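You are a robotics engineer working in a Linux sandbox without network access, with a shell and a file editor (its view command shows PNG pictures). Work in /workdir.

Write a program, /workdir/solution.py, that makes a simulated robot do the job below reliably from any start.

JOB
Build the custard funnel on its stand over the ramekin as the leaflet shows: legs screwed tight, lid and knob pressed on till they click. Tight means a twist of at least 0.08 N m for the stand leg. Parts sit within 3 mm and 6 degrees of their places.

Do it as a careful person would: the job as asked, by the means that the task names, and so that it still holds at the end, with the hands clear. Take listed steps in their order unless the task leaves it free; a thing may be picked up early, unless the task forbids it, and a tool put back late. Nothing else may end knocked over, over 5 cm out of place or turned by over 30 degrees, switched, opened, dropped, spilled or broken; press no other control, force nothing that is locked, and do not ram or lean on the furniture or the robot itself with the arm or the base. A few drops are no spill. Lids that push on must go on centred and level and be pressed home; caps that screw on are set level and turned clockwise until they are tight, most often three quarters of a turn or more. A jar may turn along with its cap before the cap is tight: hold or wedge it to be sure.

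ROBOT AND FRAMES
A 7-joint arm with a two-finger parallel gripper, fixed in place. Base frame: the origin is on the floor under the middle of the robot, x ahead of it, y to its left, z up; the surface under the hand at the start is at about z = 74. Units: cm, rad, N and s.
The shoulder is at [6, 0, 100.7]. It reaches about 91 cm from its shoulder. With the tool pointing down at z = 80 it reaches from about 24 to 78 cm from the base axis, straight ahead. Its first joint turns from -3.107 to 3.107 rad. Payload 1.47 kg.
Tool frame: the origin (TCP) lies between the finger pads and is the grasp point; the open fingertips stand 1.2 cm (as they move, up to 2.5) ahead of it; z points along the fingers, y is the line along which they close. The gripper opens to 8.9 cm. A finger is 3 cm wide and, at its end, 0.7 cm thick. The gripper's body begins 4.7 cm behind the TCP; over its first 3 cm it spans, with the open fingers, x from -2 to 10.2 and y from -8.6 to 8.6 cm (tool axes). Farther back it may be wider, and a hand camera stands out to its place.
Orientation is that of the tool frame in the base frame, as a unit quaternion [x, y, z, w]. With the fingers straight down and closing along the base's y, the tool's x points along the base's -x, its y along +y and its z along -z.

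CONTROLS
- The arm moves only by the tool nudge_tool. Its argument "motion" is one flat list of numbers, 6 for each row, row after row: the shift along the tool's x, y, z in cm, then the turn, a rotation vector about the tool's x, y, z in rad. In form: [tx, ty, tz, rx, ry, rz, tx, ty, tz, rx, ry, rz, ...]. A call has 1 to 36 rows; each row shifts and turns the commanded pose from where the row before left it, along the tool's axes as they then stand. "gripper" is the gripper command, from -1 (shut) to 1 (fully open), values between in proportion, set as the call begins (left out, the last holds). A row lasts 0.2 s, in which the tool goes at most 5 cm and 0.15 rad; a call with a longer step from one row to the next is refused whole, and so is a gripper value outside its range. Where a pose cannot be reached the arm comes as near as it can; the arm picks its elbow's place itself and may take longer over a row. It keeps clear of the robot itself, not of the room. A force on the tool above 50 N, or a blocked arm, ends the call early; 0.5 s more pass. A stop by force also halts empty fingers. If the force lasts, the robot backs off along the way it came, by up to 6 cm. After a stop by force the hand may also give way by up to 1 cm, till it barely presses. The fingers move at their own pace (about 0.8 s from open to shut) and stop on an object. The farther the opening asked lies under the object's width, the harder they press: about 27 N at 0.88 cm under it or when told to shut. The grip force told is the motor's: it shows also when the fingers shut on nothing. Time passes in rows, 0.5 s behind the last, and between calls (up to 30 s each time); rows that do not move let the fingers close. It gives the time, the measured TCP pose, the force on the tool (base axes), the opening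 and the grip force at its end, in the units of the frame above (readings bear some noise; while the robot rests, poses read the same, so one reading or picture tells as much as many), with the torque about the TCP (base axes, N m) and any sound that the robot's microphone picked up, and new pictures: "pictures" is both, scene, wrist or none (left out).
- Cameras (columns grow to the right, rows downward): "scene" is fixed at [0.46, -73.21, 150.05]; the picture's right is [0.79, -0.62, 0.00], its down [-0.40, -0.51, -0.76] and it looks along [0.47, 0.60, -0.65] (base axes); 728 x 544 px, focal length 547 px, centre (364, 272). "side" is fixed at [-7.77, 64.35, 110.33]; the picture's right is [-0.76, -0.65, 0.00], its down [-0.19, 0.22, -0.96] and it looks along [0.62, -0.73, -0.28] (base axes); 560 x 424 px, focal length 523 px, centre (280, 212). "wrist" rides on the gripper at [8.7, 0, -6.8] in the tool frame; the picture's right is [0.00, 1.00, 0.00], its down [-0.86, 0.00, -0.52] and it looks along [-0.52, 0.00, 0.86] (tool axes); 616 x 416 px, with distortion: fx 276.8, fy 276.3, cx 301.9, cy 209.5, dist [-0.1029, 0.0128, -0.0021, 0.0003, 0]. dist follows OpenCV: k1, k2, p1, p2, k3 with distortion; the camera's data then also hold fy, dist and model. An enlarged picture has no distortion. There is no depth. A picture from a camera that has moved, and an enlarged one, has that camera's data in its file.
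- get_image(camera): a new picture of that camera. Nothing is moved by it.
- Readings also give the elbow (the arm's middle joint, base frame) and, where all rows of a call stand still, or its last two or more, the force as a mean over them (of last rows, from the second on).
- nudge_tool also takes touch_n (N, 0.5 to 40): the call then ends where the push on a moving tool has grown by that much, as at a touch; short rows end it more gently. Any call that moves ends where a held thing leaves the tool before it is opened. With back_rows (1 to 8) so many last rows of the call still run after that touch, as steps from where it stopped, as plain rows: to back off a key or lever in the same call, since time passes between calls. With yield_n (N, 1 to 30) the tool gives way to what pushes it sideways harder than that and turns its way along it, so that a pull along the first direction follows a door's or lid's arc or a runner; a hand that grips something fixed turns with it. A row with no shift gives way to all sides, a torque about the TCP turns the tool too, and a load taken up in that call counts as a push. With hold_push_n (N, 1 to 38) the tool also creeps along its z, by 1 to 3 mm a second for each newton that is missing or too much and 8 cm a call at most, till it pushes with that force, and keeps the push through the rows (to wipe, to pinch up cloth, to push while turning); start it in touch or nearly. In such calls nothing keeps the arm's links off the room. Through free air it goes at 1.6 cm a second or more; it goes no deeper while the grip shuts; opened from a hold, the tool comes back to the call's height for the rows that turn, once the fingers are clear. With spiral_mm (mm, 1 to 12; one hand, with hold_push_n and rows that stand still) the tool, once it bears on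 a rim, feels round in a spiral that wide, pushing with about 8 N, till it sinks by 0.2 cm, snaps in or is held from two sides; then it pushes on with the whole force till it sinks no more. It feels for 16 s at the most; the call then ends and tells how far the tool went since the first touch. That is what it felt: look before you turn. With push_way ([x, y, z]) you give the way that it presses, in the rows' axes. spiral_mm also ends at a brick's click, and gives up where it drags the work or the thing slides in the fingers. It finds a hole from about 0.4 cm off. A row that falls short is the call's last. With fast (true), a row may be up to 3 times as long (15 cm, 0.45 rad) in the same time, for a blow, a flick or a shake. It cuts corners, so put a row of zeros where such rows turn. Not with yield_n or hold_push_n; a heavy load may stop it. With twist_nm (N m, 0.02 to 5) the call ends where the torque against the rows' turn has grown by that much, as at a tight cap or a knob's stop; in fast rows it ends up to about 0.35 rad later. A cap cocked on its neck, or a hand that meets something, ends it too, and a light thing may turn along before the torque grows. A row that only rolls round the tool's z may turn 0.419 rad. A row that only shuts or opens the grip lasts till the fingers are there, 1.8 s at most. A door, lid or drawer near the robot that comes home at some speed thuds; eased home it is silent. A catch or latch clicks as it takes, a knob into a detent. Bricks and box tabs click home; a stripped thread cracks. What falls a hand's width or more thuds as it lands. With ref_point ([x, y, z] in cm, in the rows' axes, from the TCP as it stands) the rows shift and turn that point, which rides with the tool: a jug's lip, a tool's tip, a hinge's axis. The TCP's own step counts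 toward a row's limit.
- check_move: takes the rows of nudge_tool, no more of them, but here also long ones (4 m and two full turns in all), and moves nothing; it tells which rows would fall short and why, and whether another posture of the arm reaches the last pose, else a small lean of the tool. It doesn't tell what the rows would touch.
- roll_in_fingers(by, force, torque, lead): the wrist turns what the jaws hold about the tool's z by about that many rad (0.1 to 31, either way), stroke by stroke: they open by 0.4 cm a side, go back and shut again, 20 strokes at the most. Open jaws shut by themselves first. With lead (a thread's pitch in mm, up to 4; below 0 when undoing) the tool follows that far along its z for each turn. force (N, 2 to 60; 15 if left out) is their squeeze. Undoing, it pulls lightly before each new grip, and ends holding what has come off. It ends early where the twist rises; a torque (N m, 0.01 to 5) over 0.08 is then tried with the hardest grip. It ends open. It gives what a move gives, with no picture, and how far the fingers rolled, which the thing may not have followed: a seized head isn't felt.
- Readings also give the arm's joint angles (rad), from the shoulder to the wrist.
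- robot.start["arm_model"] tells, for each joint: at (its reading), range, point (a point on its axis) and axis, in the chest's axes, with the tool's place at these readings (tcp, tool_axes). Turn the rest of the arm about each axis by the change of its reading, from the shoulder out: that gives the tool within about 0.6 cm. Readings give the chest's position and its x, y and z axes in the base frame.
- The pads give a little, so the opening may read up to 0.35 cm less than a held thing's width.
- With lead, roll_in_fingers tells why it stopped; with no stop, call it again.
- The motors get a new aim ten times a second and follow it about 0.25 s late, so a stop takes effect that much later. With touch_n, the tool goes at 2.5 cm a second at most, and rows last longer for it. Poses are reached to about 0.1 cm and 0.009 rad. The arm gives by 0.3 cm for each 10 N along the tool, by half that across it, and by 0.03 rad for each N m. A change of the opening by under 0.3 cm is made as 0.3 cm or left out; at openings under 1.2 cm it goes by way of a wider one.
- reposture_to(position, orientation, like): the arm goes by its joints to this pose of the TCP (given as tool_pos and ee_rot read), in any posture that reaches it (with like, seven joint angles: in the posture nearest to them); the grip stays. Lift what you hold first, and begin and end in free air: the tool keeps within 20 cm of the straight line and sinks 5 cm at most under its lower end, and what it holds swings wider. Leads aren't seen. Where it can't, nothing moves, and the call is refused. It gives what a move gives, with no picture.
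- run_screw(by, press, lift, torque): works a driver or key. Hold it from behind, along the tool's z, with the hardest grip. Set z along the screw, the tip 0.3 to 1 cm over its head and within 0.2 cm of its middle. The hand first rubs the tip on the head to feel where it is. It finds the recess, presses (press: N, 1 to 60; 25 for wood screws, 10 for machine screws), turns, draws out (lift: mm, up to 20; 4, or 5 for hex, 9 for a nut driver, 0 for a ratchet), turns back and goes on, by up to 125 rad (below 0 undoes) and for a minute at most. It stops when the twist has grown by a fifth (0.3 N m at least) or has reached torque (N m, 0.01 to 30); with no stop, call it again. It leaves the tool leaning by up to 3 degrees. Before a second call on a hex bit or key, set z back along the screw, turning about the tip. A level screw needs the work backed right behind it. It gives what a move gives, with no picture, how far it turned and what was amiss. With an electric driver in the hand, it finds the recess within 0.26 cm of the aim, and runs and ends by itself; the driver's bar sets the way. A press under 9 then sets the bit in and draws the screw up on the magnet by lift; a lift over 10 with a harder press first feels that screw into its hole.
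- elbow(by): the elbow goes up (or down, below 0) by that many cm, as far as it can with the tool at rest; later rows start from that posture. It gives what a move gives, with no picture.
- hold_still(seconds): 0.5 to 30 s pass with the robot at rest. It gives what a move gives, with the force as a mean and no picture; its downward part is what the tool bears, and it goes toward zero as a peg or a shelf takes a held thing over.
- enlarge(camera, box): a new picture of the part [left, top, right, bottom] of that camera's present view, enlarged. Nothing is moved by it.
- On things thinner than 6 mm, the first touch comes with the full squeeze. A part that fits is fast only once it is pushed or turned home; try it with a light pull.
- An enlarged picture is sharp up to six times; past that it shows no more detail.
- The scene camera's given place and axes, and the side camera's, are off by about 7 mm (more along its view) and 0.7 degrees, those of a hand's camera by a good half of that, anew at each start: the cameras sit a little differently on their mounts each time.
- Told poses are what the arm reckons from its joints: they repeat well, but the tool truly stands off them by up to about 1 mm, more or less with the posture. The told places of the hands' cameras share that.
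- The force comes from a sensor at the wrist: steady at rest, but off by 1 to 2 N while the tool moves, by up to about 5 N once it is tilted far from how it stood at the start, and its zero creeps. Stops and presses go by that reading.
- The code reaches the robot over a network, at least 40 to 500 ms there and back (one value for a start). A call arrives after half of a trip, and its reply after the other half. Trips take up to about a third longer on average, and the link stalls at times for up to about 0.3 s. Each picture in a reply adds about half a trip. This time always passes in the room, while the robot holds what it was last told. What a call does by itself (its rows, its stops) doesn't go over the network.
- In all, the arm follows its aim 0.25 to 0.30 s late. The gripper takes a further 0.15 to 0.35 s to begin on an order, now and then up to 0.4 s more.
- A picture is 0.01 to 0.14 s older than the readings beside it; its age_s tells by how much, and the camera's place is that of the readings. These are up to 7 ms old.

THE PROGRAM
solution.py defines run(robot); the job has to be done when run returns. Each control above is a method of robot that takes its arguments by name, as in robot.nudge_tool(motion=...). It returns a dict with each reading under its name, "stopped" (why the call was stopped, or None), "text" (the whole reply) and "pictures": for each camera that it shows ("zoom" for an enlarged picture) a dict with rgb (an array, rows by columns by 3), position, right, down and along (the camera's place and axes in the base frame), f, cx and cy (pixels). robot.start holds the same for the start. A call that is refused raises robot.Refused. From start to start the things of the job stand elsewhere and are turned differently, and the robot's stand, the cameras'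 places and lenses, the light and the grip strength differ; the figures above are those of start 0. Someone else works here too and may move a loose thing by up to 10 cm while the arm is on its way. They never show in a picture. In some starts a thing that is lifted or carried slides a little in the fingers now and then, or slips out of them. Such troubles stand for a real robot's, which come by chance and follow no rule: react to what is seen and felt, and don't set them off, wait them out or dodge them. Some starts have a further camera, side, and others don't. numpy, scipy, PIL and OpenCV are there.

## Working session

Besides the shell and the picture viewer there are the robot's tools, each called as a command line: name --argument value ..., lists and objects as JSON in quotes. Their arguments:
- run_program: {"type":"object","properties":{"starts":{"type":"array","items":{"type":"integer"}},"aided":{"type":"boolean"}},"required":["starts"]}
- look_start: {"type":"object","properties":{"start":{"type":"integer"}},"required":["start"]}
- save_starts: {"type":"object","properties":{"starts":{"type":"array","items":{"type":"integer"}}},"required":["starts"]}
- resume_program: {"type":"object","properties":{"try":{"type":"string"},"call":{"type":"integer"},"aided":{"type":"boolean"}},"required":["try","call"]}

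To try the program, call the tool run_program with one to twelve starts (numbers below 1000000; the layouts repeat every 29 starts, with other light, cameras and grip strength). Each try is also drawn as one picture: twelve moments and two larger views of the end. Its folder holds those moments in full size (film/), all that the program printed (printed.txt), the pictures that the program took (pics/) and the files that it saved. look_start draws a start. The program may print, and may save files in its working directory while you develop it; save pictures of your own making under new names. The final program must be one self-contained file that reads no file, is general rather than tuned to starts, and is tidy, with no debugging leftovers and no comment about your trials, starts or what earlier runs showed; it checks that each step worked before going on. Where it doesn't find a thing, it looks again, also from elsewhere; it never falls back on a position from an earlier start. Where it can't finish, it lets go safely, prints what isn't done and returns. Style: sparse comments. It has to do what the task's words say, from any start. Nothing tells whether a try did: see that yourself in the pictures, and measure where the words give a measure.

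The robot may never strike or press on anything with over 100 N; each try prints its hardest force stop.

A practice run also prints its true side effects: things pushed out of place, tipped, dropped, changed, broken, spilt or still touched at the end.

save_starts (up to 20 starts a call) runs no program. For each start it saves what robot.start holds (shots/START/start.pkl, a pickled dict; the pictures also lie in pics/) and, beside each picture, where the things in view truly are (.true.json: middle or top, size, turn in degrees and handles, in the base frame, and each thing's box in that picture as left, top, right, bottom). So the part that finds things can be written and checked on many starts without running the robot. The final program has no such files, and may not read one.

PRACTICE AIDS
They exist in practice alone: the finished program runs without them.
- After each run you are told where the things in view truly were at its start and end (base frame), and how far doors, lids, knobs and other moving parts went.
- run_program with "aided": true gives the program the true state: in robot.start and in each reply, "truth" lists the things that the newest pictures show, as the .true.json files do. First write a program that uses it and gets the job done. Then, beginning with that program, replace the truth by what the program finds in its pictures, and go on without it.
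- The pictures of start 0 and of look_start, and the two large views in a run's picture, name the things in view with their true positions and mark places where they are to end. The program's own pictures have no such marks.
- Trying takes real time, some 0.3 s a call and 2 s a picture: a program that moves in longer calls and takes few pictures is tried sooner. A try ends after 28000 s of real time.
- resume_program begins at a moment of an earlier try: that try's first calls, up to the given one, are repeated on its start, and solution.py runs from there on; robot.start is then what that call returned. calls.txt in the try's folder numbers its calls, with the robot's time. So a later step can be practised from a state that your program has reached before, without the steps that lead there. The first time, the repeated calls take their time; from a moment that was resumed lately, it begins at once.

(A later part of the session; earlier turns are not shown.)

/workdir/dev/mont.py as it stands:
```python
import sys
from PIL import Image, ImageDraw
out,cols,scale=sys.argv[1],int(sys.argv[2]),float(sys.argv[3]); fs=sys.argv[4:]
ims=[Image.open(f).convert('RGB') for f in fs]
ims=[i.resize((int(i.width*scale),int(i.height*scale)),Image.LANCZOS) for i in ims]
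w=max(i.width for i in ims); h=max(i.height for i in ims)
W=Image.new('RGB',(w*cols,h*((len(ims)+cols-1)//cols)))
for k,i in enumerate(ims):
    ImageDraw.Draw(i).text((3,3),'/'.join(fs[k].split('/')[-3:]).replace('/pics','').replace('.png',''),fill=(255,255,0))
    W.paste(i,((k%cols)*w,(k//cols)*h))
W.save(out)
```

View /workdir/pics/m.png

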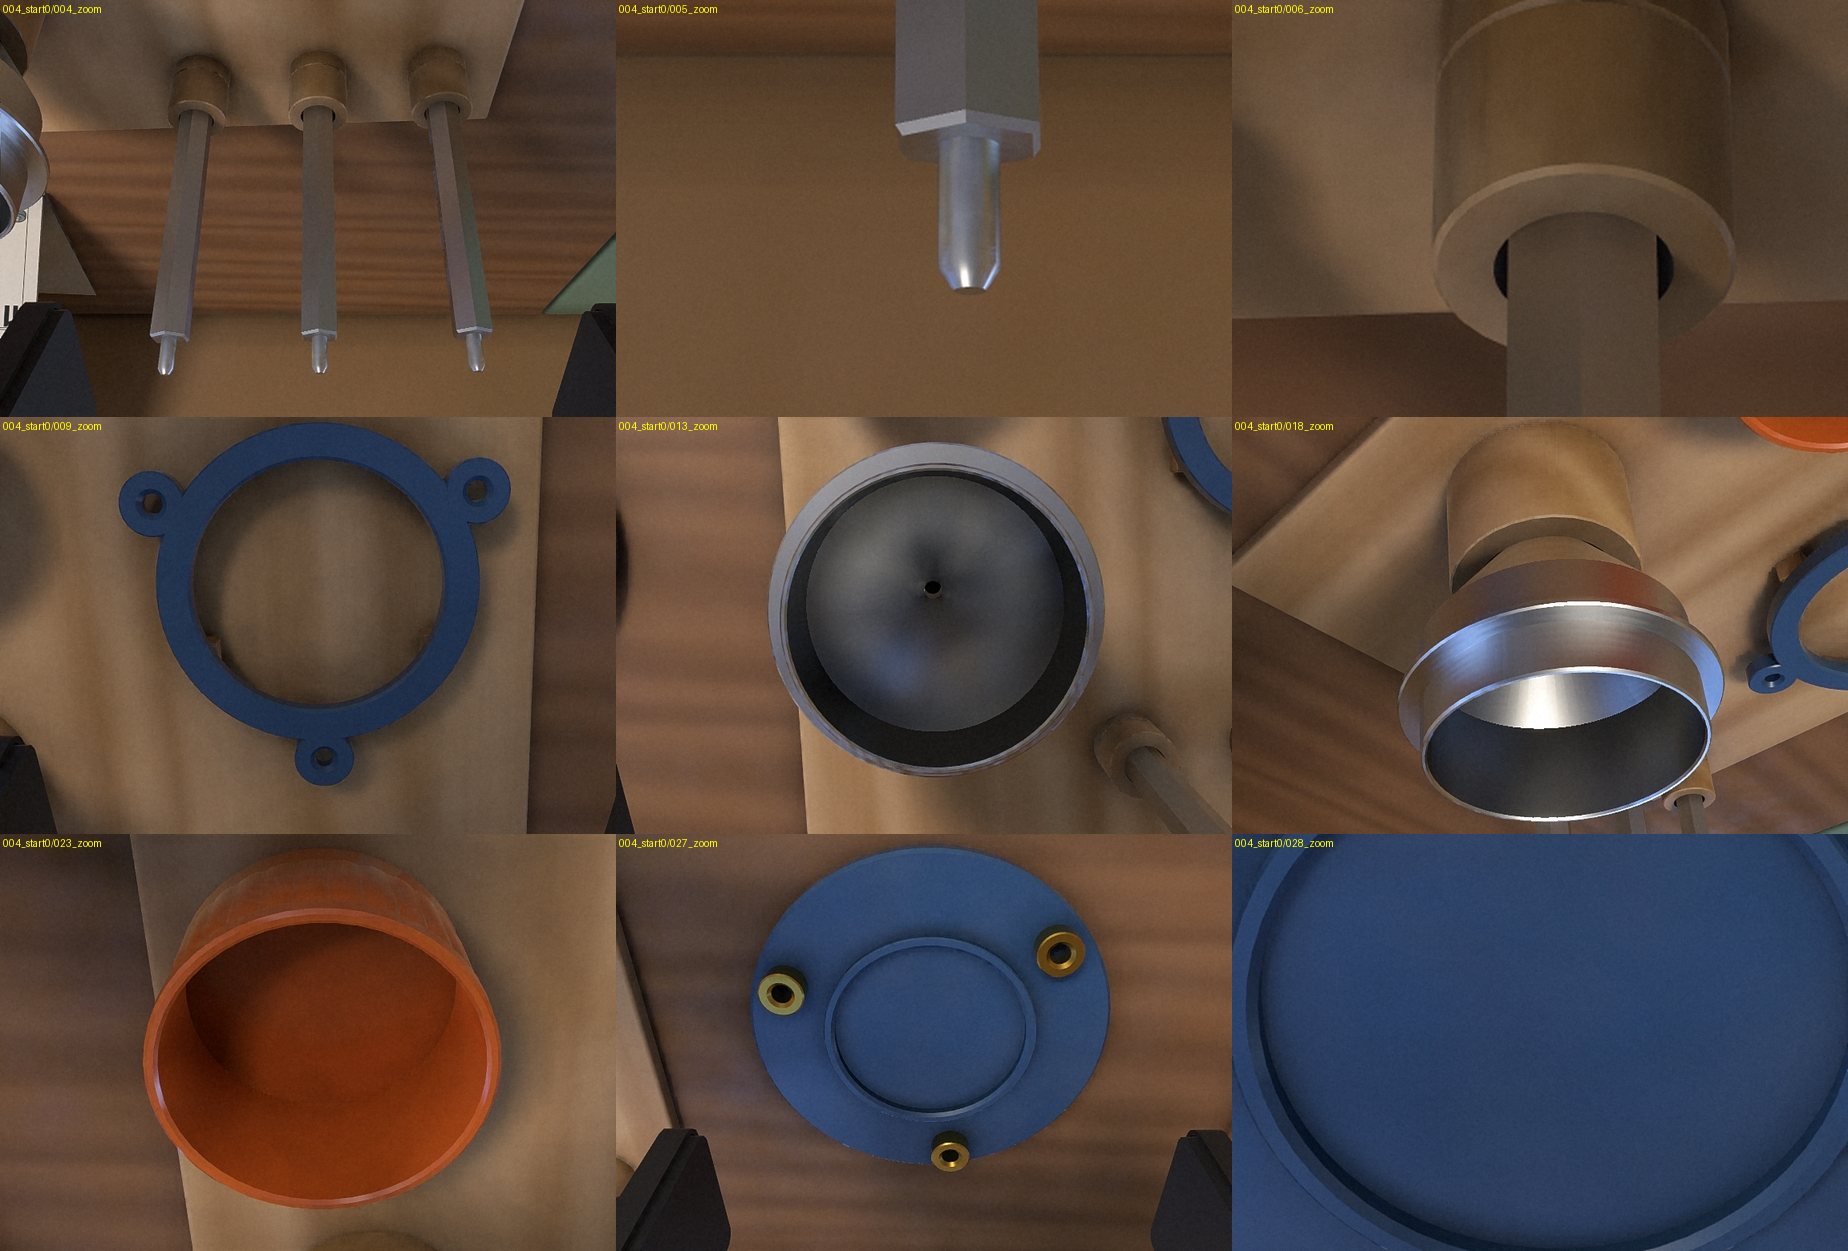

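View /workdir/pics/m2.png

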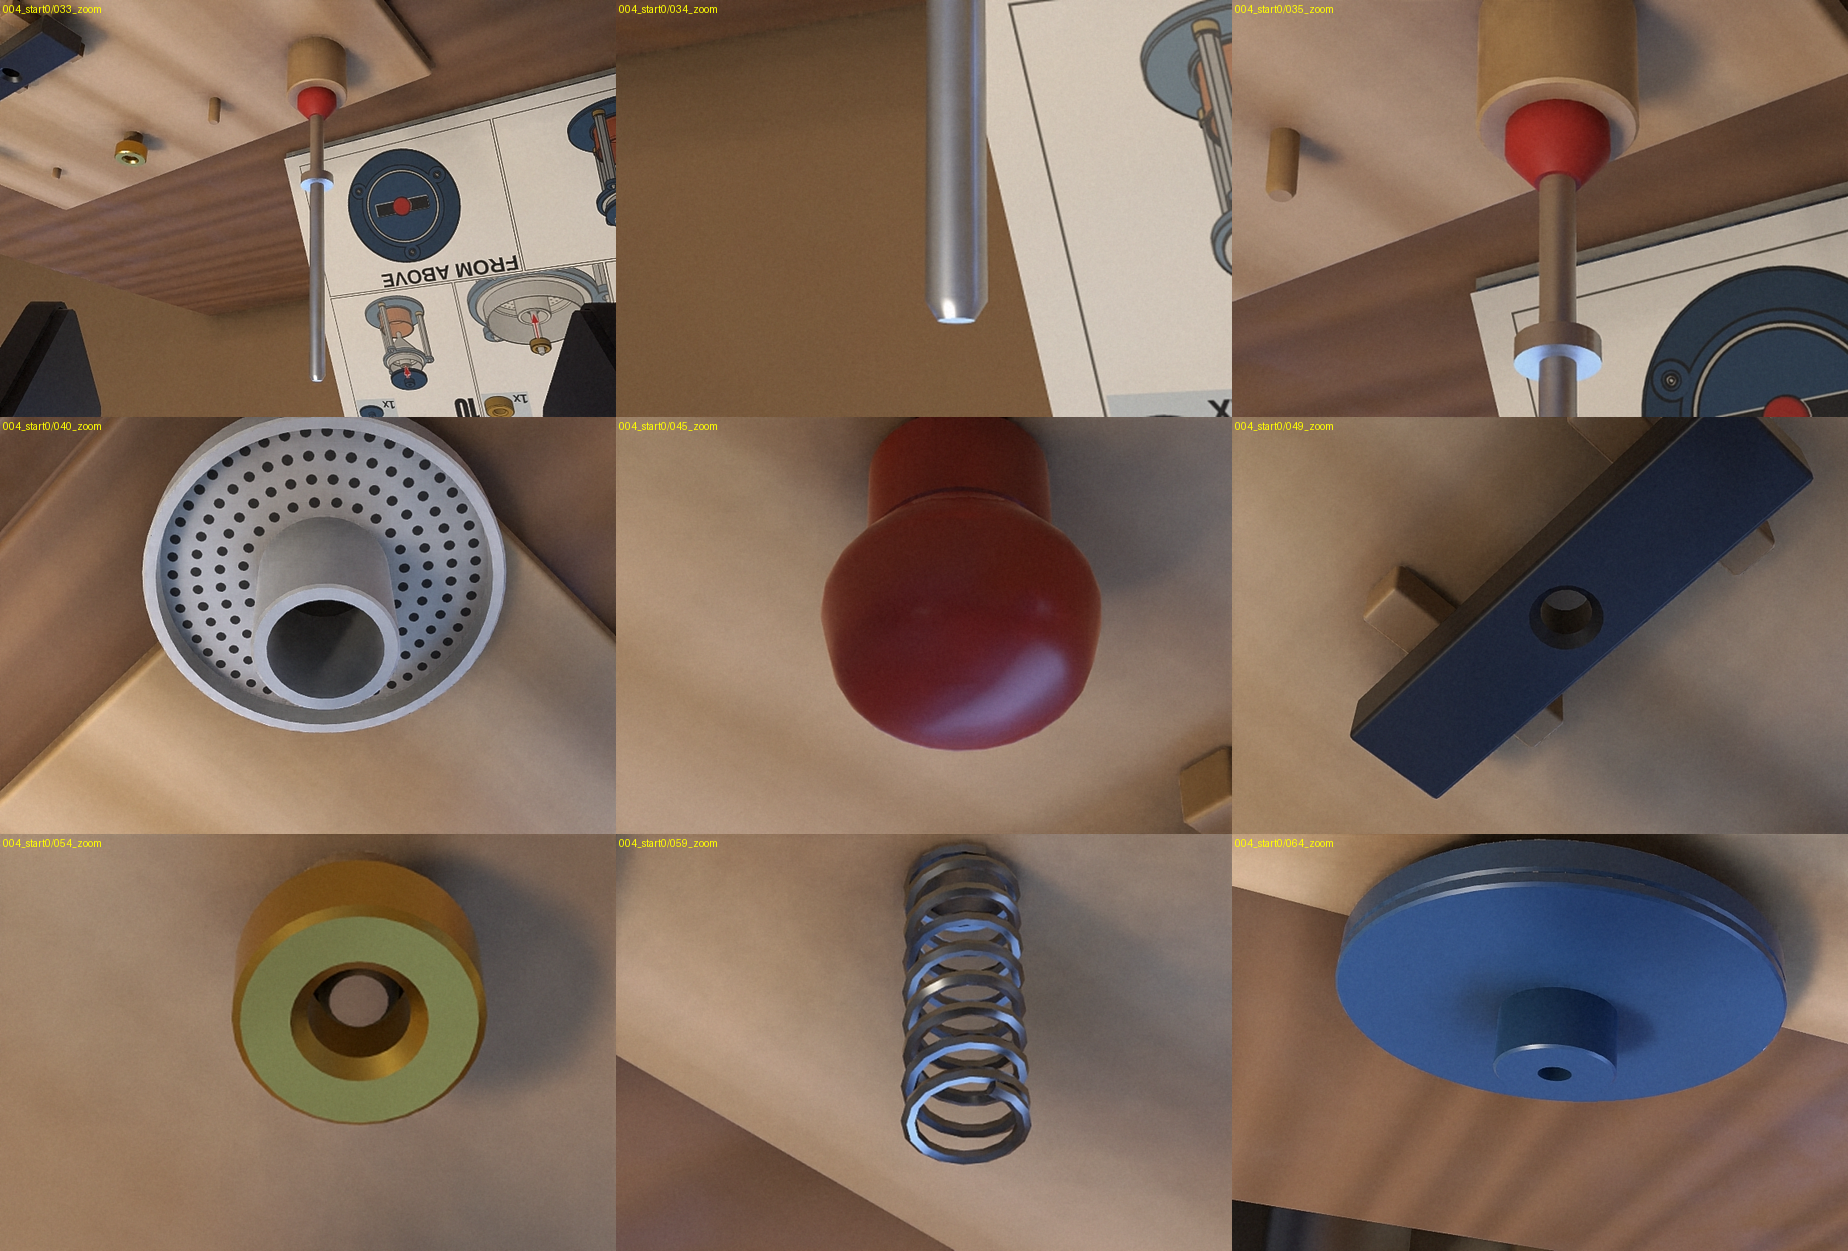

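```bash
cd /workdir; python3 - <<'E'
import pickle,numpy as np
from scipy.spatial.transform import Rotation as Rot
np.set_printoptions(precision=4,suppress=True,linewidth=200)
for s in range(20):
    d=pickle.load(open(f'shots/{s}/start.pkl','rb'))
    w=d['pictures']['wrist']; R=Rot.from_quat(d['ee_rot']).as_matrix()
    print(s,d['joint angles'],R.T@(w['position']-np.array(d['tool_pos'])),R.T@w['along'],w['f'],w['fy'],w['cx'],w['cy'],w['dist'],w['rgb'].shape,w['model'], d['pictures']['scene']['f'], 'dist' in d['pictures']['scene'])
print(d['arm_model'])
E
cat > dev/base1.py <<'E'
import numpy as np, pickle, cv2, time
from scipy.spatial.transform import Rotation as Rot
np.set_printoptions(precision=3,suppress=True,linewidth=200)
FLIP=np.diag([1.,-1.,-1.])
SH=np.array([6.,0.])
def rv(v): return Rot.from_rotvec(v).as_matrix()
def rz(a): return rv([0,0,a])
def wrap(a): return (a+np.pi)%(2*np.pi)-np.pi
def att(h,t=0.): return rz(h)@rv([0,-t,0])@FLIP
def azim(p): return np.arctan2(p[1]-SH[1],p[0]-SH[0])
def split(R):
    q=Rot.from_matrix(R@FLIP).as_quat(); h=2*np.arctan2(q[2],q[3])
    return h,Rot.from_matrix(rz(-h)@R@FLIP).as_rotvec()
CAMP=np.array([8.7,0,-6.8]); CAMA=np.array([-0.5186,0,0.855])
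class Arm:
    def __init__(s,robot):
        s.r=robot; s.log=[]; s.T={}; s.take(robot.start)
    def take(s,d):
        s.d=d; s.p=np.array(d['tool_pos'],float); s.R=Rot.from_quat(d['ee_rot']).as_matrix()
        s.F=np.array(d.get('wrist_force',[0,0,0])); s.M=np.array(d.get('ft_torque',[0,0,0])); s.w=d['width']
        s.seen(d); return d
    def seen(s,d):
        new={}
        for t in d.get('truth') or []: new.setdefault(t['name'],[]).append(t)
        s.T.update(new)
    def say(s,tag=''):
        extra=[l for l in s.d['text'].split('\n') if l.split(':')[0] not in ('clock','tool_pos','ee_rot','wrist_force','ft_torque','width','grasp_force','joint angles','elbow','chest position','chest axes','joints allow a turn about the tool\'s z of')]
        h,sw=split(s.R)
        print(tag,'t',s.d['clock'],'p',s.p,'h %.3f'%wrap(h),sw[:2],'F',s.F,'M',s.M,'w',s.w,s.d['grasp_force'],'j7',s.d['joint angles'][6],extra or '')
    def truth(s,*names):
        s.seen(s.r.get_image(camera='scene'))
        for n in names:
            for t in s.T[n]: print('   truth',n,t['centre'],'yaw',t['yaw'],'tilt',t['tilt'],t['foot_top_z'])
    def send(s,poses,**k):
        rows=[]; p,R=s.p,s.R
        for q,Q in poses:
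            rows.append(np.r_[R.T@(q-p),Rot.from_matrix(R.T@Q).as_rotvec()]); p,R=q,Q
        for i in range(0,len(rows),36):
            d=s.take(s.r.nudge_tool(motion=[float(x) for x in np.ravel(rows[i:i+36])],**k))
            if d['stopped']: break
        return d
    def line(s,p,R=None,step=4.0,turn=0.13,**k):
        p=np.array(p,float); R=s.R if R is None else R
        w=Rot.from_matrix(s.R.T@R).as_rotvec()
        n=max(1,int(np.ceil(np.linalg.norm(p-s.p)/step)),int(np.ceil(np.linalg.norm(w)/turn)))
        return s.send([(s.p+(p-s.p)*i/n,s.R@rv(w*i/n)) for i in range(1,n+1)],**k)
    def arc(s,p,R,step=4.0,turn=0.13,**k):
        p=np.array(p,float)
        def enc(p,R):
            h,sw=split(R); a=azim(p)
            return np.r_[np.linalg.norm(p[:2]-SH),a,p[2],wrap(h-a),sw]
        def dec(e): return np.array([SH[0]+e[0]*np.cos(e[1]),SH[1]+e[0]*np.sin(e[1]),e[2]]),rz(e[1]+e[3])@rv(e[4:])@FLIP
        a,b=enc(s.p,s.R),enc(p,R)
        j7=s.d['joint angles'][6]
        if abs(a[3])>2.4 and abs(j7)>2 and a[3]*j7>0: a[3]-=2*np.pi*np.sign(a[3])
        n=1
        while True:
            ps=[dec(a+(b-a)*i/n) for i in range(n+1)]
            if abs(b[3]-a[3])/n<1 and all(np.linalg.norm(u[0]-v[0])<=step and Rot.from_matrix(u[1].T@v[1]).magnitude()<=turn for u,v in zip(ps,ps[1:])): break
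            n+=1
        return s.send(ps[1:],**k)
    def travel(s,p,R,z=103):
        if s.p[2]<z-0.5: s.line([s.p[0],s.p[1],z])
        s.arc([p[0],p[1],max(z,p[2])],R)
        return s.line(p,R)
    def grip(s,w,rows=1):
        return s.take(s.r.nudge_tool(motion=[0.]*6*rows,gripper=float(np.clip(w/8.9*2-1,-1,1))))
    def aim(s,target,R,dist):
        return np.array(target)-R@(CAMA*dist)-R@CAMP
    def zoom(s,P,size,tag=''):
        q=s.R.T@(np.array(P)-s.p)-CAMP
        w=s.r.start['pictures'].get('wrist') or dict(f=277,cx=305,cy=208)
        x=q[1]; z=q@CAMA; y=q@np.array([-0.855,0,-0.5186])
        k=1-0.1*(x*x+y*y)/z/z
        u,v=w['cx']+w['f']*x/z*k,w['cy']+w['f']*y/z*k
        h=w['f']*size/2/z
        d=s.r.enlarge(camera='wrist',box=[max(0,int(u-h*1.48)),max(0,int(v-h)),min(616,int(u+h*1.48)),min(416,int(v+h))])
        s.seen(d); s.log.append(dict(tag=tag,pic=d['pictures']['zoom'],p=s.p,R=s.R,w=s.w,truth=d.get('truth')))
        return d
    def far(s,cam,P,size,tag=''):
        c=s.cams[cam]; q=np.array(P)-c['position']; z=q@c['along']
        u,v=c['cx']+c['f']*(q@c['right'])/z,c['cy']+c['f']*(q@c['down'])/z; h=c['f']*size/2/z
        H,W=c['rgb'].shape[:2]
        d=s.r.enlarge(camera=cam,box=[max(0,int(u-h*1.33)),max(0,int(v-h)),min(W,int(u+h*1.33)),min(H,int(v+h))]); s.seen(d)
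    def getcams(s):
        s.cams={c:s.r.get_image(camera=c)['pictures'][c] for c in ('scene','side')}
    def save(s): pickle.dump(s.log,open('log.pkl','wb'))
E
cat dev/base1.py > solution.py; cat >> solution.py <<'E'
def run(robot):
    a=Arm(robot)
    P=np.array(a.T['stand foot'][0]['centre']); P[2]=76.2
    az=azim(P)
    for z,hs in ((99,(-2.6,-1.3,0,1.3,2.6)),(88,(2.0,0,-2.0))):
        for h in hs:
            R=att(az+h); p=np.array([P[0],P[1],z])
            if z==99 and h==-2.6: a.travel(p,R)
            else: a.arc(p,R)
            a.say('first')
            a.line(p,R); a.say('again')
            a.zoom(P,17,'foot')
    a.grip(8.9); a.say('zero'); a.grip(8.9); a.say('zero')
    a.line([P[0],P[1],99])
    for w in (8.9,4,1.5,0):
        a.grip(w); a.say('grip'); 
        d=robot.get_image(camera='wrist'); a.log.append(dict(tag='fingers',pic=d['pictures']['wrist'],p=a.p,R=a.R,w=a.w))
    a.save()
E
```

```text
0 [0.538, 0.017, 0.059, 1.866, -0.002, 1.258, -2.545] [ 8.73    0.0075 -6.82  ] [-0.5186 -0.0003  0.855 ] 276.8 276.3 301.9 209.5 [-0.1029  0.0128 -0.0021  0.0003  0.    ] (416, 616, 3) radial 547.3 False
1 [1.089, -0.028, 0.007, 1.73, 0.0, 1.44, -2.047] [ 8.63  0.11 -6.78] [-0.5165  0.0007  0.8563] 276.8 276.3 301.9 209.5 [-0.1029  0.0128 -0.0021  0.0003  0.    ] (416, 616, 3) radial 559.1 False
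2 [1.436, 1.056, -2.073, 2.065, 0.878, 1.707, 2.328] [ 8.5801 -0.0328 -6.8   ] [-0.5162  0.0004  0.8564] 276.8 276.3 301.9 209.5 [-0.1029  0.0128 -0.0021  0.0003  0.    ] (416, 616, 3) radial 550.1 False
3 [0.639, -0.152, -0.009, 2.004, -0.002, 1.29, -2.51] [ 8.64  0.12 -6.8 ] [-0.5163  0.0002  0.8564] 276.8 276.3 301.9 209.5 [-0.1029  0.0128 -0.0021  0.0003  0.    ] (416, 616, 3) radial 538.4 False
4 [1.532, -0.672, -0.901, 2.002, -0.508, 1.592, -2.396] [ 8.5263 -0.0807 -6.7072] [-0.517  -0.0003  0.856 ] 276.8 276.3 301.9 209.5 [-0.1029  0.0128 -0.0021  0.0003  0.    ] (416, 616, 3) radial 747.3 False
5 [-0.597, -0.349, 0.089, 2.046, 0.03, 1.445, 2.625] [ 8.73 -0.01 -6.8 ] [-0.5162  0.0001  0.8565] 276.8 276.3 301.9 209.5 [-0.1029  0.0128 -0.0021  0.0003  0.    ] (416, 616, 3) radial 647.6 False
6 [-1.637, -0.836, 1.063, 2.039, 0.709, 1.59, 2.4] [ 8.6829 -0.0664 -6.8049] [-0.5156  0.0015  0.8568] 276.8 276.3 301.9 209.5 [-0.1029  0.0128 -0.0021  0.0003  0.    ] (416, 616, 3) radial 520.9 False
7 [1.504, -0.744, -1.028, 2.161, -0.623, 1.45, -2.436] [ 8.56 -0.02 -6.77] [-0.5187  0.0002  0.8549] 276.8 276.3 301.9 209.5 [-0.1029  0.0128 -0.0021  0.0003  0.    ] (416, 616, 3) radial 630.1 False
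8 [-0.812, -0.379, 0.023, 2.325, 0.009, 1.194, 2.347] [ 8.7  -0.11 -6.8 ] [-0.5159  0.0001  0.8567] 276.8 276.3 301.9 209.5 [-0.1029  0.0128 -0.0021  0.0003  0.    ] (416, 616, 3) radial 529.6 False
9 [0.925, -0.248, -0.342, 2.025, -0.084, 1.351, -2.531] [ 8.5664 -0.0264 -6.7972] [-0.5166 -0.0017  0.8562] 276.8 276.3 301.9 209.5 [-0.1029  0.0128 -0.0021  0.0003  0.    ] (416, 616, 3) radial 747.3 False
10 [-1.667, -0.86, 1.096, 2.096, 0.74, 1.543, 2.351] [ 8.5996  0.0916 -6.81  ] [-0.5154 -0.0013  0.8569] 276.8 276.3 301.9 209.5 [-0.1029  0.0128 -0.0021  0.0003  0.    ] (416, 616, 3) radial 747.3 False
11 [1.478, -0.689, -1.005, 2.016, -0.565, 1.548, -2.531] [ 8.5635  0.0607 -6.7928] [-0.5175 -0.0016  0.8557] 276.8 276.3 301.9 209.5 [-0.1029  0.0128 -0.0021  0.0003  0.    ] (416, 616, 3) radial 631.5 False
12 [-1.114, -0.063, -0.01, 1.817, -0.003, 1.386, 2.014] [ 8.6933  0.0612 -6.7527] [-0.5179 -0.001   0.8554] 276.8 276.3 301.9 209.5 [-0.1029  0.0128 -0.0021  0.0003  0.    ] (416, 616, 3) radial 517.9 False
13 [1.173, -0.291, -0.571, 2.077, -0.162, 1.314, -2.48] [ 8.68 -0.06 -6.79] [-0.5171 -0.0016  0.856 ] 276.8 276.3 301.9 209.5 [-0.1029  0.0128 -0.0021  0.0003  0.    ] (416, 616, 3) radial 543.6 False
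14 [1.237, -0.702, -0.616, 2.138, -0.382, 1.604, -2.412] [ 8.61  0.11 -6.8 ] [-0.5166 -0.002   0.8563] 276.8 276.3 301.9 209.5 [-0.1029  0.0128 -0.0021  0.0003  0.    ] (416, 616, 3) radial 506.8 False
15 [1.234, -0.663, -0.672, 2.365, -0.405, 1.344, -2.372] [ 8.65  0.11 -6.79] [-0.517  -0.0005  0.856 ] 276.8 276.3 301.9 209.5 [-0.1029  0.0128 -0.0021  0.0003  0.    ] (416, 616, 3) radial 511.5 False
16 [-1.061, -0.127, -0.014, 1.946, -0.002, 1.325, 2.068] [ 8.73    0.0835 -6.7698] [-0.5166  0.0001  0.8562] 276.8 276.3 301.9 209.5 [-0.1029  0.0128 -0.0021  0.0003  0.    ] (416, 616, 3) radial 570.0 False
17 [0.937, -0.08, 0.021, 1.906, -0.002, 1.314, -2.189] [ 8.773   0.0127 -6.7951] [-0.5168  0.0006  0.8561] 276.8 276.3 301.9 209.5 [-0.1029  0.0128 -0.0021  0.0003  0.    ] (416, 616, 3) radial 611.6 False
18 [1.271, -0.487, -0.726, 2.236, -0.33, 1.297, -2.442] [ 8.6201  0.0592 -6.7901] [-0.5169  0.      0.8561] 276.8 276.3 301.9 209.5 [-0.1029  0.0128 -0.0021  0.0003  0.    ] (416, 616, 3) radial 747.3 False
19 [1.456, -0.81, -0.941, 2.227, -0.628, 1.489, -2.384] [ 8.73  0.03 -6.81] [-0.5174 -0.0017  0.8557] 276.8 276.3 301.9 209.5 [-0.1029  0.0128 -0.0021  0.0003  0.    ] (416, 616, 3) radial 590.9 False
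{'at': [1.45526, -0.80913, -0.94126, 2.22634, -0.62762, 1.48859, -2.38395], 'range': [[-3.05433, 3.05433], [-2.02458, 2.05949], [-3.05433, 3.05433], [-0.05236, 3.15905], [-3.05433, 3.05433], [-1.65806, 3.10669], [-3.05433, 3.05433]], 'point': [[6.0, 0.0, 0.0], [6.0, 0.0, 0.0], [3.56, -21.06, 20.22], [8.02, -19.43, 22.46], [36.33, 1.06, 25.87], [36.33, 1.06, 25.87], [41.85, 6.27, 16.17]], 'axis': [[0.0, 0.0, 1.0], [-0.9933, 0.1152, 0.0], [-0.0834, -0.7188, 0.6902], [-0.5206, 0.622, 0.5849], [0.7245, 0.6843, -0.0829], [-0.6867, 0.7269, -0.0003], [-0.0004, -0.0008, -1.0]], 'slides': [False, False, False, False, False, False, False], 'tcp': [41.85, 6.26, 1.19], 'tool_axes': [[-1.0, 0.0007, 0.0004], [0.0007, 1.0, -0.0008], [-0.0004, -0.0008, -1.0]]}
```

run_program --starts '[0,1,5]' --aided true

```text
start 0: the program ran to its end; ended at 49 s after 38 calls; force stops 0; side effects: none; picture: runs/005_start0/film.png
truly, at the start (base frame, cm): stand foot middle [47.8, -10.4, 75.1], turned -81.0 degrees; orange ramekin middle [36.6, 9.4, 77.3], turned 161.0 degrees; stand ring middle [42.3, 26.3, 76.3], turned -87.0 degrees; steel funnel middle [49.6, 11.3, 80.8], turned -87.0 degrees; plunger middle [56.8, -27.5, 82.4], turned -90.0 degrees; strainer disc middle [30.6, -27.1, 76.6], turned 51.0 degrees; coil spring middle [51.9, -48.8, 76.5], turned 110.0 degrees; spring collar middle [56.8, -40.5, 76.1], turned -90.0 degrees; finger bar middle [48.3, -38.5, 76.2], turned -90.0 degrees; stand leg middle [56.1, 31.9, 82.7], turned -87.0 degrees; stand leg middle [56.4, 25.9, 82.7], turned -87.0 degrees; stand leg middle [56.7, 19.9, 82.7], turned -87.0 degrees; funnel lid middle [44.3, -53.8, 76.1], turned 7.0 degrees; plunger knob middle [41.1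, -35.0, 76.4], turned -78.0 degrees; funnel stand board middle [45.2, 19.9, 76.7], turned -87.0 degrees
truly, at the end (base frame, cm): stand foot middle [47.8, -10.4, 75.1], turned -81.0 degrees; orange ramekin middle [36.6, 9.4, 77.3], turned 161.0 degrees; stand ring middle [42.3, 26.3, 76.3], turned -87.0 degrees; steel funnel middle [49.6, 11.3, 80.8], turned -87.0 degrees; plunger middle [56.8, -27.5, 82.4], turned -90.0 degrees; strainer disc middle [30.6, -27.1, 76.6], turned 51.0 degrees; coil spring middle [51.9, -48.8, 76.5], turned 110.0 degrees; spring collar middle [56.8, -40.5, 76.1], turned -90.0 degrees; finger bar middle [48.3, -38.5, 76.2], turned -90.0 degrees; stand leg middle [56.1, 31.9, 82.7], turned -87.0 degrees; stand leg middle [56.4, 25.9, 82.7], turned -87.0 degrees; stand leg middle [56.7, 19.9, 82.7], turned -87.0 degrees; funnel lid middle [44.3, -53.8, 76.1], turned 7.0 degrees; plunger knob middle [41.1, -35.0, 76.4], turned -78.0 degrees; funnel leaflet middle [76.5, -15.4, 87.3], turned -97.0 degrees; funnel valve board middle [45.3, -38.5, 75.6], turned -90.0 degrees
 99.03] h -1.551 [-0.006  0.006] F [ 0.1 -0.2 -0.3] M [0.03 0.01 0.  ] w 8.87 0.1 j7 1.33 
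first t 20.1 p [ 47.82 -10.34  98.98] h -0.243 [-0.002 -0.   ] F [ 0.3  0.2 -0.2] M [-0.02  0.04 -0.01] w 8.87 0.1 j7 0.04 
again t 21.0 p [ 47.76 -10.39  98.99] h -0.247 [-0.002 -0.   ] F [ 0.   0.2 -0.3] M [-0.03 -0.01  0.  ] w 8.87 0.1 j7 0.042 
first t 23.9 p [ 47.8  -10.39  99.  ] h 1.062 [-0.    -0.004] F [ 0.   0.1 -0.3] M [-0.01  0.    0.  ] w 8.87 0.0 j7 -1.246 
again t 24.8 p [ 47.78 -10.41  98.99] h 1.059 [-0.    -0.004] F [ 0.   0.  -0.3] M [0. 0. 0.] w 8.87 0.0 j7 -1.246 
first t 27.5 p [ 47.81 -10.36  99.04] h 2.353 [0.001 0.003] F [-0.2  0.2 -0.2] M [-0.03 -0.04  0.  ] w 8.87 0.2 j7 -2.517 
again t 28.6 p [ 47.73 -10.44  98.94] h 2.358 [0.002 0.001] F [ 0.2 -0.1 -0.1] M [ 0.02  0.02 -0.01] w 8.87 0.1 j7 -2.524 
first t 30.3 p [ 47.78 -10.42  88.  ] h 1.751 [ 0.002 -0.006] F [ 0.   0.4 -0.6] M [-0.05  0.    0.  ] w 8.87 0.1 j7 -1.995 
again t 31.1 p [ 47.84 -10.33  88.  ] h 1.761 [0.001 0.008] F [-0.2 -0.1 -0.1] M [ 0.02 -0.03  0.  ] w 8.87 0.1 j7 -1.986 
first t 35.1 p [ 47.86 -10.36  87.98] h -0.247 [ 0.004 -0.001] F [-0.2  0.2 -0.4] M [-0.02 -0.03  0.  ] w 8.87 0.1 j7 0.002 
again t 36.0 p [ 47.77 -10.48  88.  ] h -0.244 [-0.002 -0.   ] F [-0.1 -0.1 -0.5] M [ 0.01 -0.01 -0.02] w 8.87 0.0 j7 0.005 
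first t 39.9 p [ 47.82 -10.37  88.  ] h -2.239 [-0.004 -0.   ] F [ 0.  -0.1 -0.1] M [ 0.02  0.   -0.01] w 8.87 0.0 j7 1.998 
again t 40.7 p [ 47.83 -10.35  88.02] h -2.241 [0.005 0.002] F [0.  0.2 0. ] M [-0.03  0.    0.  ] w 8.87 0.1 j7 2.007 
zero t 41.7 p [ 47.82 -10.37  88.03] h -2.241 [0.005 0.002] F [ 0.1  0.2 -0.1] M [-0.03  0.01  0.  ] w 8.87 0.1 j7 2.007 ['mean force: [0.03, 0.29, 0.0]']
zero t 42.5 p [ 47.81 -10.37  88.03] h -2.241 [0.005 0.002] F [-0.1  0.3  0.1] M [-0.04 -0.02  0.  ] w 8.87 0.0 j7 2.007 ['mean force: [0.04, 0.29, -0.01]']
grip t 44.6 p [ 47.75 -10.45  99.  ] h -2.241 [0.005 0.002] F [ 0.  -0.1  0. ] M [0.02 0.   0.  ] w 8.87 0.1 j7 2.072 ['mean force: [-0.05, -0.04, 0.07]']
grip t 46.4 p [ 47.75 -10.44  98.99] h -2.246 [0.005 0.002] F [-0.1  0.   0.2] M [ 0.   -0.02  0.  ] w 3.94 0.1 j7 2.077 ['mean force: [-0.1, 0.02, 0.14]']
grip t 47.7 p [ 47.75 -10.44  98.99] h -2.246 [0.005 0.002] F [-0.2  0.   0.2] M [ 0.01 -0.04  0.  ] w 1.56 0.1 j7 2.077 ['mean force: [-0.11, 0.02, 0.2]']
grip t 49.1 p [ 47.75 -10.44  98.99] h -2.246 [0.005 0.002] F [0.1 0.  0.1] M [0.   0.01 0.  ] w 0.0 22.1 j7 2.077 ['mean force: [-0.11, 0.03, 0.18]']

start 1: the program ran to its end; ended at 50 s after 37 calls; force stops 0; side effects: none; picture: runs/005_start1/film.png
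truly, at the start (base frame, cm): stand foot middle [37.4, 38.5, 75.1], turned 10.0 degrees; orange ramekin middle [16.9, 46.0, 77.3], turned -45.0 degrees; stand ring middle [11.2, 62.2, 76.3], turned -45.0 degrees; steel funnel middle [26.7, 56.0, 80.8], turned -45.0 degrees; plunger middle [59.6, 34.9, 82.4], turned -45.0 degrees; strainer disc middle [53.7, 29.3, 76.6], turned 165.0 degrees; coil spring middle [73.2, 12.9, 76.5], turned 96.0 degrees; spring collar middle [68.8, 25.7, 76.1], turned -45.0 degrees; finger bar middle [61.4, 21.1, 76.2], turned -45.0 degrees; stand leg middle [17.6, 75.7, 82.7], turned -45.0 degrees; stand leg middle [21.9, 71.4, 82.7], turned -45.0 degrees; stand leg middle [26.1, 67.2, 82.7], turned -45.0 degrees; funnel lid middle [62.8, 3.8, 76.1], turned 149.0 degrees; plunger knob middle [67.9, 32.7, 76.4], turned -2.0 degrees; funnel stand board middle [17.6, 59.4, 76.7], turned -45.0 degrees
truly, at the end (base frame, cm): stand foot middle [37.4, 38.5, 75.1], turned 10.0 degrees; orange ramekin middle [16.9, 46.0, 77.3], turned -45.0 degrees; stand ring middle [11.2, 62.2, 76.3], turned -45.0 degrees; steel funnel middle [26.7, 56.0, 80.8], turned -45.0 degrees; plunger middle [59.6, 34.9, 82.4], turned -45.0 degrees; strainer disc middle [53.7, 29.3, 76.6], turned 165.0 degrees; coil spring middle [73.2, 12.9, 76.5], turned 96.0 degrees; spring collar middle [68.8, 25.7, 76.1], turned -45.0 degrees; finger bar middle [61.4, 21.1, 76.2], turned -45.0 degrees; stand leg middle [17.6, 75.7, 82.7], turned -45.0 degrees; stand leg middle [21.9, 71.4, 82.7], turned -45.0 degrees; stand leg middle [26.1, 67.2, 82.7], turned -45.0 degrees; funnel lid middle [62.8, 3.8, 76.1], turned 149.0 degrees; plunger knob middle [67.9, 32.7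, 76.4], turned -2.0 degrees; funnel leaflet middle [55.3, 66.6, 87.3], turned -50.0 degrees; funnel stand board middle [17.6, 59.4, 76.7], turned -45.0 degrees
2 j7 1.304 
again t 15.2 p [37.37 38.49 99.02] h -0.413 [ 0.001 -0.004] F [ 0.1 -0.2  0.2] M [ 0.03  0.02 -0.01] w 8.89 0.0 j7 1.307 
first t 18.2 p [37.43 38.57 99.03] h 0.883 [0.008 0.003] F [0.2 0.  0.3] M [0.   0.03 0.  ] w 8.89 0.2 j7 0.003 
again t 19.1 p [37.38 38.46 99.06] h 0.892 [ 0.003 -0.004] F [0.  0.1 0.3] M [-0.01  0.    0.  ] w 8.89 0.2 j7 0.0 
first t 22.1 p [37.34 38.48 98.89] h 2.188 [-0.001  0.002] F [-0.2 -0.1  0.1] M [ 0.02 -0.03  0.  ] w 8.89 0.2 j7 -1.288 
again t 23.0 p [37.46 38.49 98.98] h 2.186 [-0.001  0.002] F [ 0.  -0.2  0.1] M [0.03 0.   0.  ] w 8.89 0.1 j7 -1.286 
first t 26.2 p [37.35 38.55 99.05] h -2.794 [ 0.004 -0.003] F [ 0.   0.1 -0.1] M [-0.01  0.    0.  ] w 8.89 0.0 j7 -2.585 
again t 27.2 p [37.39 38.43 99.04] h -2.804 [-0.006  0.001] F [ 0.2 -0.1  0.2] M [0.   0.03 0.  ] w 8.89 0.0 j7 -2.583 
first t 29.2 p [37.44 38.44 87.92] h 2.895 [0.006 0.003] F [-0.2  0.2  0.1] M [-0.03 -0.02  0.  ] w 8.89 0.0 j7 -1.965 
again t 30.1 p [37.43 38.56 88.03] h 2.879 [-0.004 -0.001] F [ 0.1 -0.1  0.3] M [ 0.01  0.01 -0.01] w 8.89 0.1 j7 -1.958 
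first t 34.3 p [37.35 38.55 88.02] h 0.893 [0. 0.] F [ 0.   0.1 -0.1] M [-0.02  0.01 -0.01] w 8.89 0.1 j7 -0.01 
again t 35.2 p [37.47 38.46 88.01] h 0.883 [ 0.002 -0.001] F [ 0.1 -0.1  0.1] M [ 0.01  0.01 -0.01] w 8.89 0.1 j7 -0.002 
first t 39.4 p [37.4  38.52 88.01] h -1.116 [-0.006 -0.001] F [-0.2  0.2  0. ] M [-0.03 -0.02 -0.01] w 8.89 0.1 j7 1.97 
again t 40.3 p [37.4  38.52 88.01] h -1.113 [ 0.004 -0.002] F [0.1 0.  0.2] M [ 0.01  0.03 -0.01] w 8.89 0.0 j7 1.977 
zero t 41.5 p [37.39 38.51 88.01] h -1.113 [ 0.004 -0.002] F [-0.2 -0.1  0.1] M [ 0.02 -0.02 -0.01] w 8.89 0.1 j7 1.977 ['mean force: [0.04, 0.07, 0.12]']
zero t 42.5 p [37.39 38.51 88.01] h -1.113 [ 0.004 -0.002] F [-0.2  0.   0.4] M [ 0.   -0.02 -0.01] w 8.89 0.1 j7 1.977 ['mean force: [0.04, 0.06, 0.1]']
grip t 44.7 p [37.42 38.44 98.96] h -1.113 [ 0.004 -0.002] F [ 0.1 -0.1  0. ] M [ 0.01  0.01 -0.01] w 8.89 0.0 j7 1.993 ['mean force: [0.07, -0.04, -0.1]']
grip t 46.5 p [37.42 38.43 98.97] h -1.113 [ 0.004 -0.002] F [-0.1  0.  -0.4] M [ 0.   -0.01 -0.01] w 4.03 0.2 j7 1.993 ['mean force: [0.08, -0.03, -0.07]']
grip t 48.1 p [37.42 38.43 98.97] h -1.113 [ 0.004 -0.002] F [ 0.  -0.1  0. ] M [ 0.02  0.   -0.01] w 1.51 0.0 j7 1.993 ['mean force: [0.07, -0.06, -0.08]']
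grip t 49.7 p [37.42 38.44 98.97] h -1.113 [ 0.004 -0.002] F [ 0.1 -0.1 -0.2] M [ 0.01  0.02 -0.01] w 0.0 20.0 j7 1.993 ['mean force: [0.08, -0.05, -0.05]']

start 5: the program ran to its end; ended at 44 s after 36 calls; force stops 0; side effects: none; picture: runs/005_start5/film.png
truly, at the start (base frame, cm): stand foot middle [39.3, -4.2, 75.1], turned -108.0 degrees; orange ramekin middle [25.2, 14.2, 77.3], turned 56.0 degrees; stand ring middle [37.7, 30.0, 76.3], turned -90.0 degrees; steel funnel middle [44.3, 14.7, 80.8], turned -90.0 degrees; plunger middle [51.4, -22.6, 82.4], turned -86.0 degrees; strainer disc middle [27.8, -25.1, 76.6], turned -28.0 degrees; coil spring middle [39.6, -30.5, 76.5], turned -86.0 degrees; spring collar middle [52.2, -35.6, 76.1], turned -86.0 degrees; finger bar middle [43.6, -34.1, 76.2], turned -86.0 degrees; stand leg middle [51.8, 35.0, 82.7], turned -90.0 degrees; stand leg middle [51.8, 29.0, 82.7], turned -90.0 degrees; stand leg middle [51.8, 23.0, 82.7], turned -90.0 degrees; funnel lid middle [41.5, -45.3, 76.1], turned -86.0 degrees; plunger knob middle [55.6, -30.6, 76.4], turned -99.0 degrees; funnel valve board middle [40.6, -34.3, 75.6], turned -86.0 degrees; funnel leaflet middle [73.4, -9.0, 87.3], turned -95.0 degrees
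truly, at the end (base frame, cm): stand foot middle [39.3, -4.2, 75.1], turned -108.0 degrees; orange ramekin middle [25.2, 14.2, 77.3], turned 56.0 degrees; stand ring middle [37.7, 30.0, 76.3], turned -90.0 degrees; steel funnel middle [44.3, 14.7, 80.8], turned -90.0 degrees; plunger middle [51.4, -22.6, 82.4], turned -86.0 degrees; strainer disc middle [27.8, -25.1, 76.6], turned -28.0 degrees; coil spring middle [39.6, -30.5, 76.5], turned -86.0 degrees; spring collar middle [52.2, -35.6, 76.1], turned -86.0 degrees; finger bar middle [43.6, -34.1, 76.2], turned -86.0 degrees; stand leg middle [51.8, 35.0, 82.7], turned -90.0 degrees; stand leg middle [51.8, 29.0, 82.7], turned -90.0 degrees; stand leg middle [51.8, 23.0, 82.7], turned -90.0 degrees; funnel lid middle [41.5, -45.3, 76.1], turned -86.0 degrees; plunger knob middle [55.6, -30.6, 76.4], turned -99.0 degrees; funnel stand board middle [40.3, 23.5, 76.7], turned -90.0 degrees; funnel leaflet middle [73.4, -9.0, 87.3], turned -95.0 degrees
0.1  0.2] M [ 0.01 -0.03  0.  ] w 8.88 0.1 j7 1.286 
again t 7.7 p [39.31 -4.25 98.98] h -1.426 [-0.002 -0.001] F [ 0.1  0.  -0.3] M [0. 0. 0.] w 8.88 0.1 j7 1.285 
first t 11.0 p [39.27 -4.2  99.02] h -0.124 [ 0.002 -0.006] F [ 0.4  0.  -0.3] M [-0.01  0.06  0.  ] w 8.88 0.0 j7 0.073 
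again t 12.0 p [39.27 -4.19 99.  ] h -0.126 [-0.004  0.002] F [ 0.2 -0.4  0.1] M [0.05 0.03 0.  ] w 8.88 0.0 j7 0.079 
first t 15.2 p [39.37 -4.21 98.99] h 1.172 [-0.004 -0.002] F [ 0.3 -0.1 -0.1] M [0.01 0.04 0.  ] w 8.88 0.0 j7 -1.105 
again t 16.2 p [39.26 -4.24 98.97] h 1.182 [ 0.006 -0.006] F [-0.1 -0.3  0.1] M [ 0.05 -0.03  0.  ] w 8.88 0.0 j7 -1.117 
first t 19.4 p [39.31 -4.2  98.94] h 2.471 [0.008 0.001] F [ 0.1 -0.3  0. ] M [0.05 0.02 0.  ] w 8.88 0.1 j7 -2.272 
again t 20.4 p [39.3  -4.19 99.05] h 2.469 [0.001 0.004] F [ 0.4 -0.1  0.1] M [0.01 0.06 0.  ] w 8.88 0.1 j7 -2.272 
first t 22.4 p [39.26 -4.17 87.95] h 1.877 [ 0.003 -0.008] F [ 0.1 -0.3 -0.2] M [0.04 0.02 0.  ] w 8.88 0.0 j7 -1.77 
again t 23.4 p [39.27 -4.17 87.99] h 1.879 [-0.001  0.002] F [0.4 0.  0. ] M [0.01 0.05 0.  ] w 8.88 0.2 j7 -1.761 
first t 27.8 p [39.38 -4.21 87.98] h -0.128 [ 0.    -0.002] F [ 0.3 -0.2 -0.1] M [0.02 0.03 0.  ] w 8.88 0.0 j7 0.112 
again t 28.7 p [39.23 -4.19 88.02] h -0.126 [ 0.    -0.002] F [ 0.1 -0.1  0. ] M [0.   0.01 0.  ] w 8.88 0.0 j7 0.11 
first t 33.0 p [39.21 -4.12 88.05] h -2.127 [0.003 0.001] F [ 0.1 -0.2 -0.2] M [0.03 0.02 0.  ] w 8.88 0.0 j7 1.995 
again t 34.0 p [39.35 -4.27 88.04] h -2.122 [ 0.004 -0.   ] F [ 0.2 -0.1  0.1] M [0.01 0.04 0.  ] w 8.88 0.0 j7 1.99 
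zero t 35.2 p [39.35 -4.27 88.03] h -2.122 [ 0.004 -0.   ] F [ 0.1 -0.3  0.2] M [0.04 0.02 0.  ] w 8.88 0.1 j7 1.99 ['mean force: [0.27, -0.14, 0.05]']
zero t 36.2 p [39.35 -4.27 88.03] h -2.122 [ 0.004 -0.   ] F [ 0.2 -0.2 -0.1] M [0.03 0.03 0.  ] w 8.88 0.0 j7 1.99 ['mean force: [0.3, -0.16, 0.05]']
grip t 38.5 p [39.33 -4.19 98.97] h -2.122 [-0.001 -0.002] F [ 0.2 -0.1 -0.1] M [0.   0.03 0.  ] w 8.88 0.1 j7 1.998 ['mean force: [0.23, -0.16, 0.0]']
grip t 40.6 p [39.32 -4.19 98.97] h -2.122 [-0.001 -0.002] F [ 0.2 -0.3  0.2] M [0.03 0.02 0.  ] w 3.99 0.0 j7 1.998 ['mean force: [0.2, -0.13, 0.01]']
grip t 42.3 p [39.32 -4.19 98.97] h -2.122 [-0.001 -0.002] F [ 0.2 -0.2 -0.1] M [0.02 0.04 0.  ] w 1.52 0.1 j7 1.998 ['mean force: [0.17, -0.14, 0.01]']
grip t 44.0 p [39.32 -4.19 98.97] h -2.122 [-0.001 -0.002] F [ 0.2 -0.1  0.2] M [0.01 0.04 0.  ] w 0.0 21.6 j7 1.998 ['mean force: [0.22, -0.17, 0.01]']
```

```bash
cd /workdir; ls runs runs/005_start0
```

```text
runs:
002_start0
003_start0
004_start0
005_start0
005_start1
005_start5

runs/005_start0:
calls.txt
film
film.png
log.pkl
pics
printed.txt
solution.py
```

```bash
cd /workdir; ls runs/005_start1/pics | tr '\n' ' '; python3 dev/mont.py pics/m.png 3 1 $(ls runs/005_start1/pics/*_zoom.png | sed -n '1p;3p;6p') $(ls runs/005_start1/pics/*_wrist.png | tail -3)
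```

```text
000_scene.json 000_scene.png 000_side.json 000_side.png 000_wrist.json 000_wrist.png 006_zoom.json 006_zoom.png 010_zoom.json 010_zoom.png 013_zoom.json 013_zoom.png 017_zoom.json 017_zoom.png 021_zoom.json 021_zoom.png 024_zoom.json 024_zoom.png 028_zoom.json 028_zoom.png 032_zoom.json 032_zoom.png 038_wrist.json 038_wrist.png 040_wrist.json 040_wrist.png 042_wrist.json 042_wrist.png 045_wrist.json 045_wrist.png 
```

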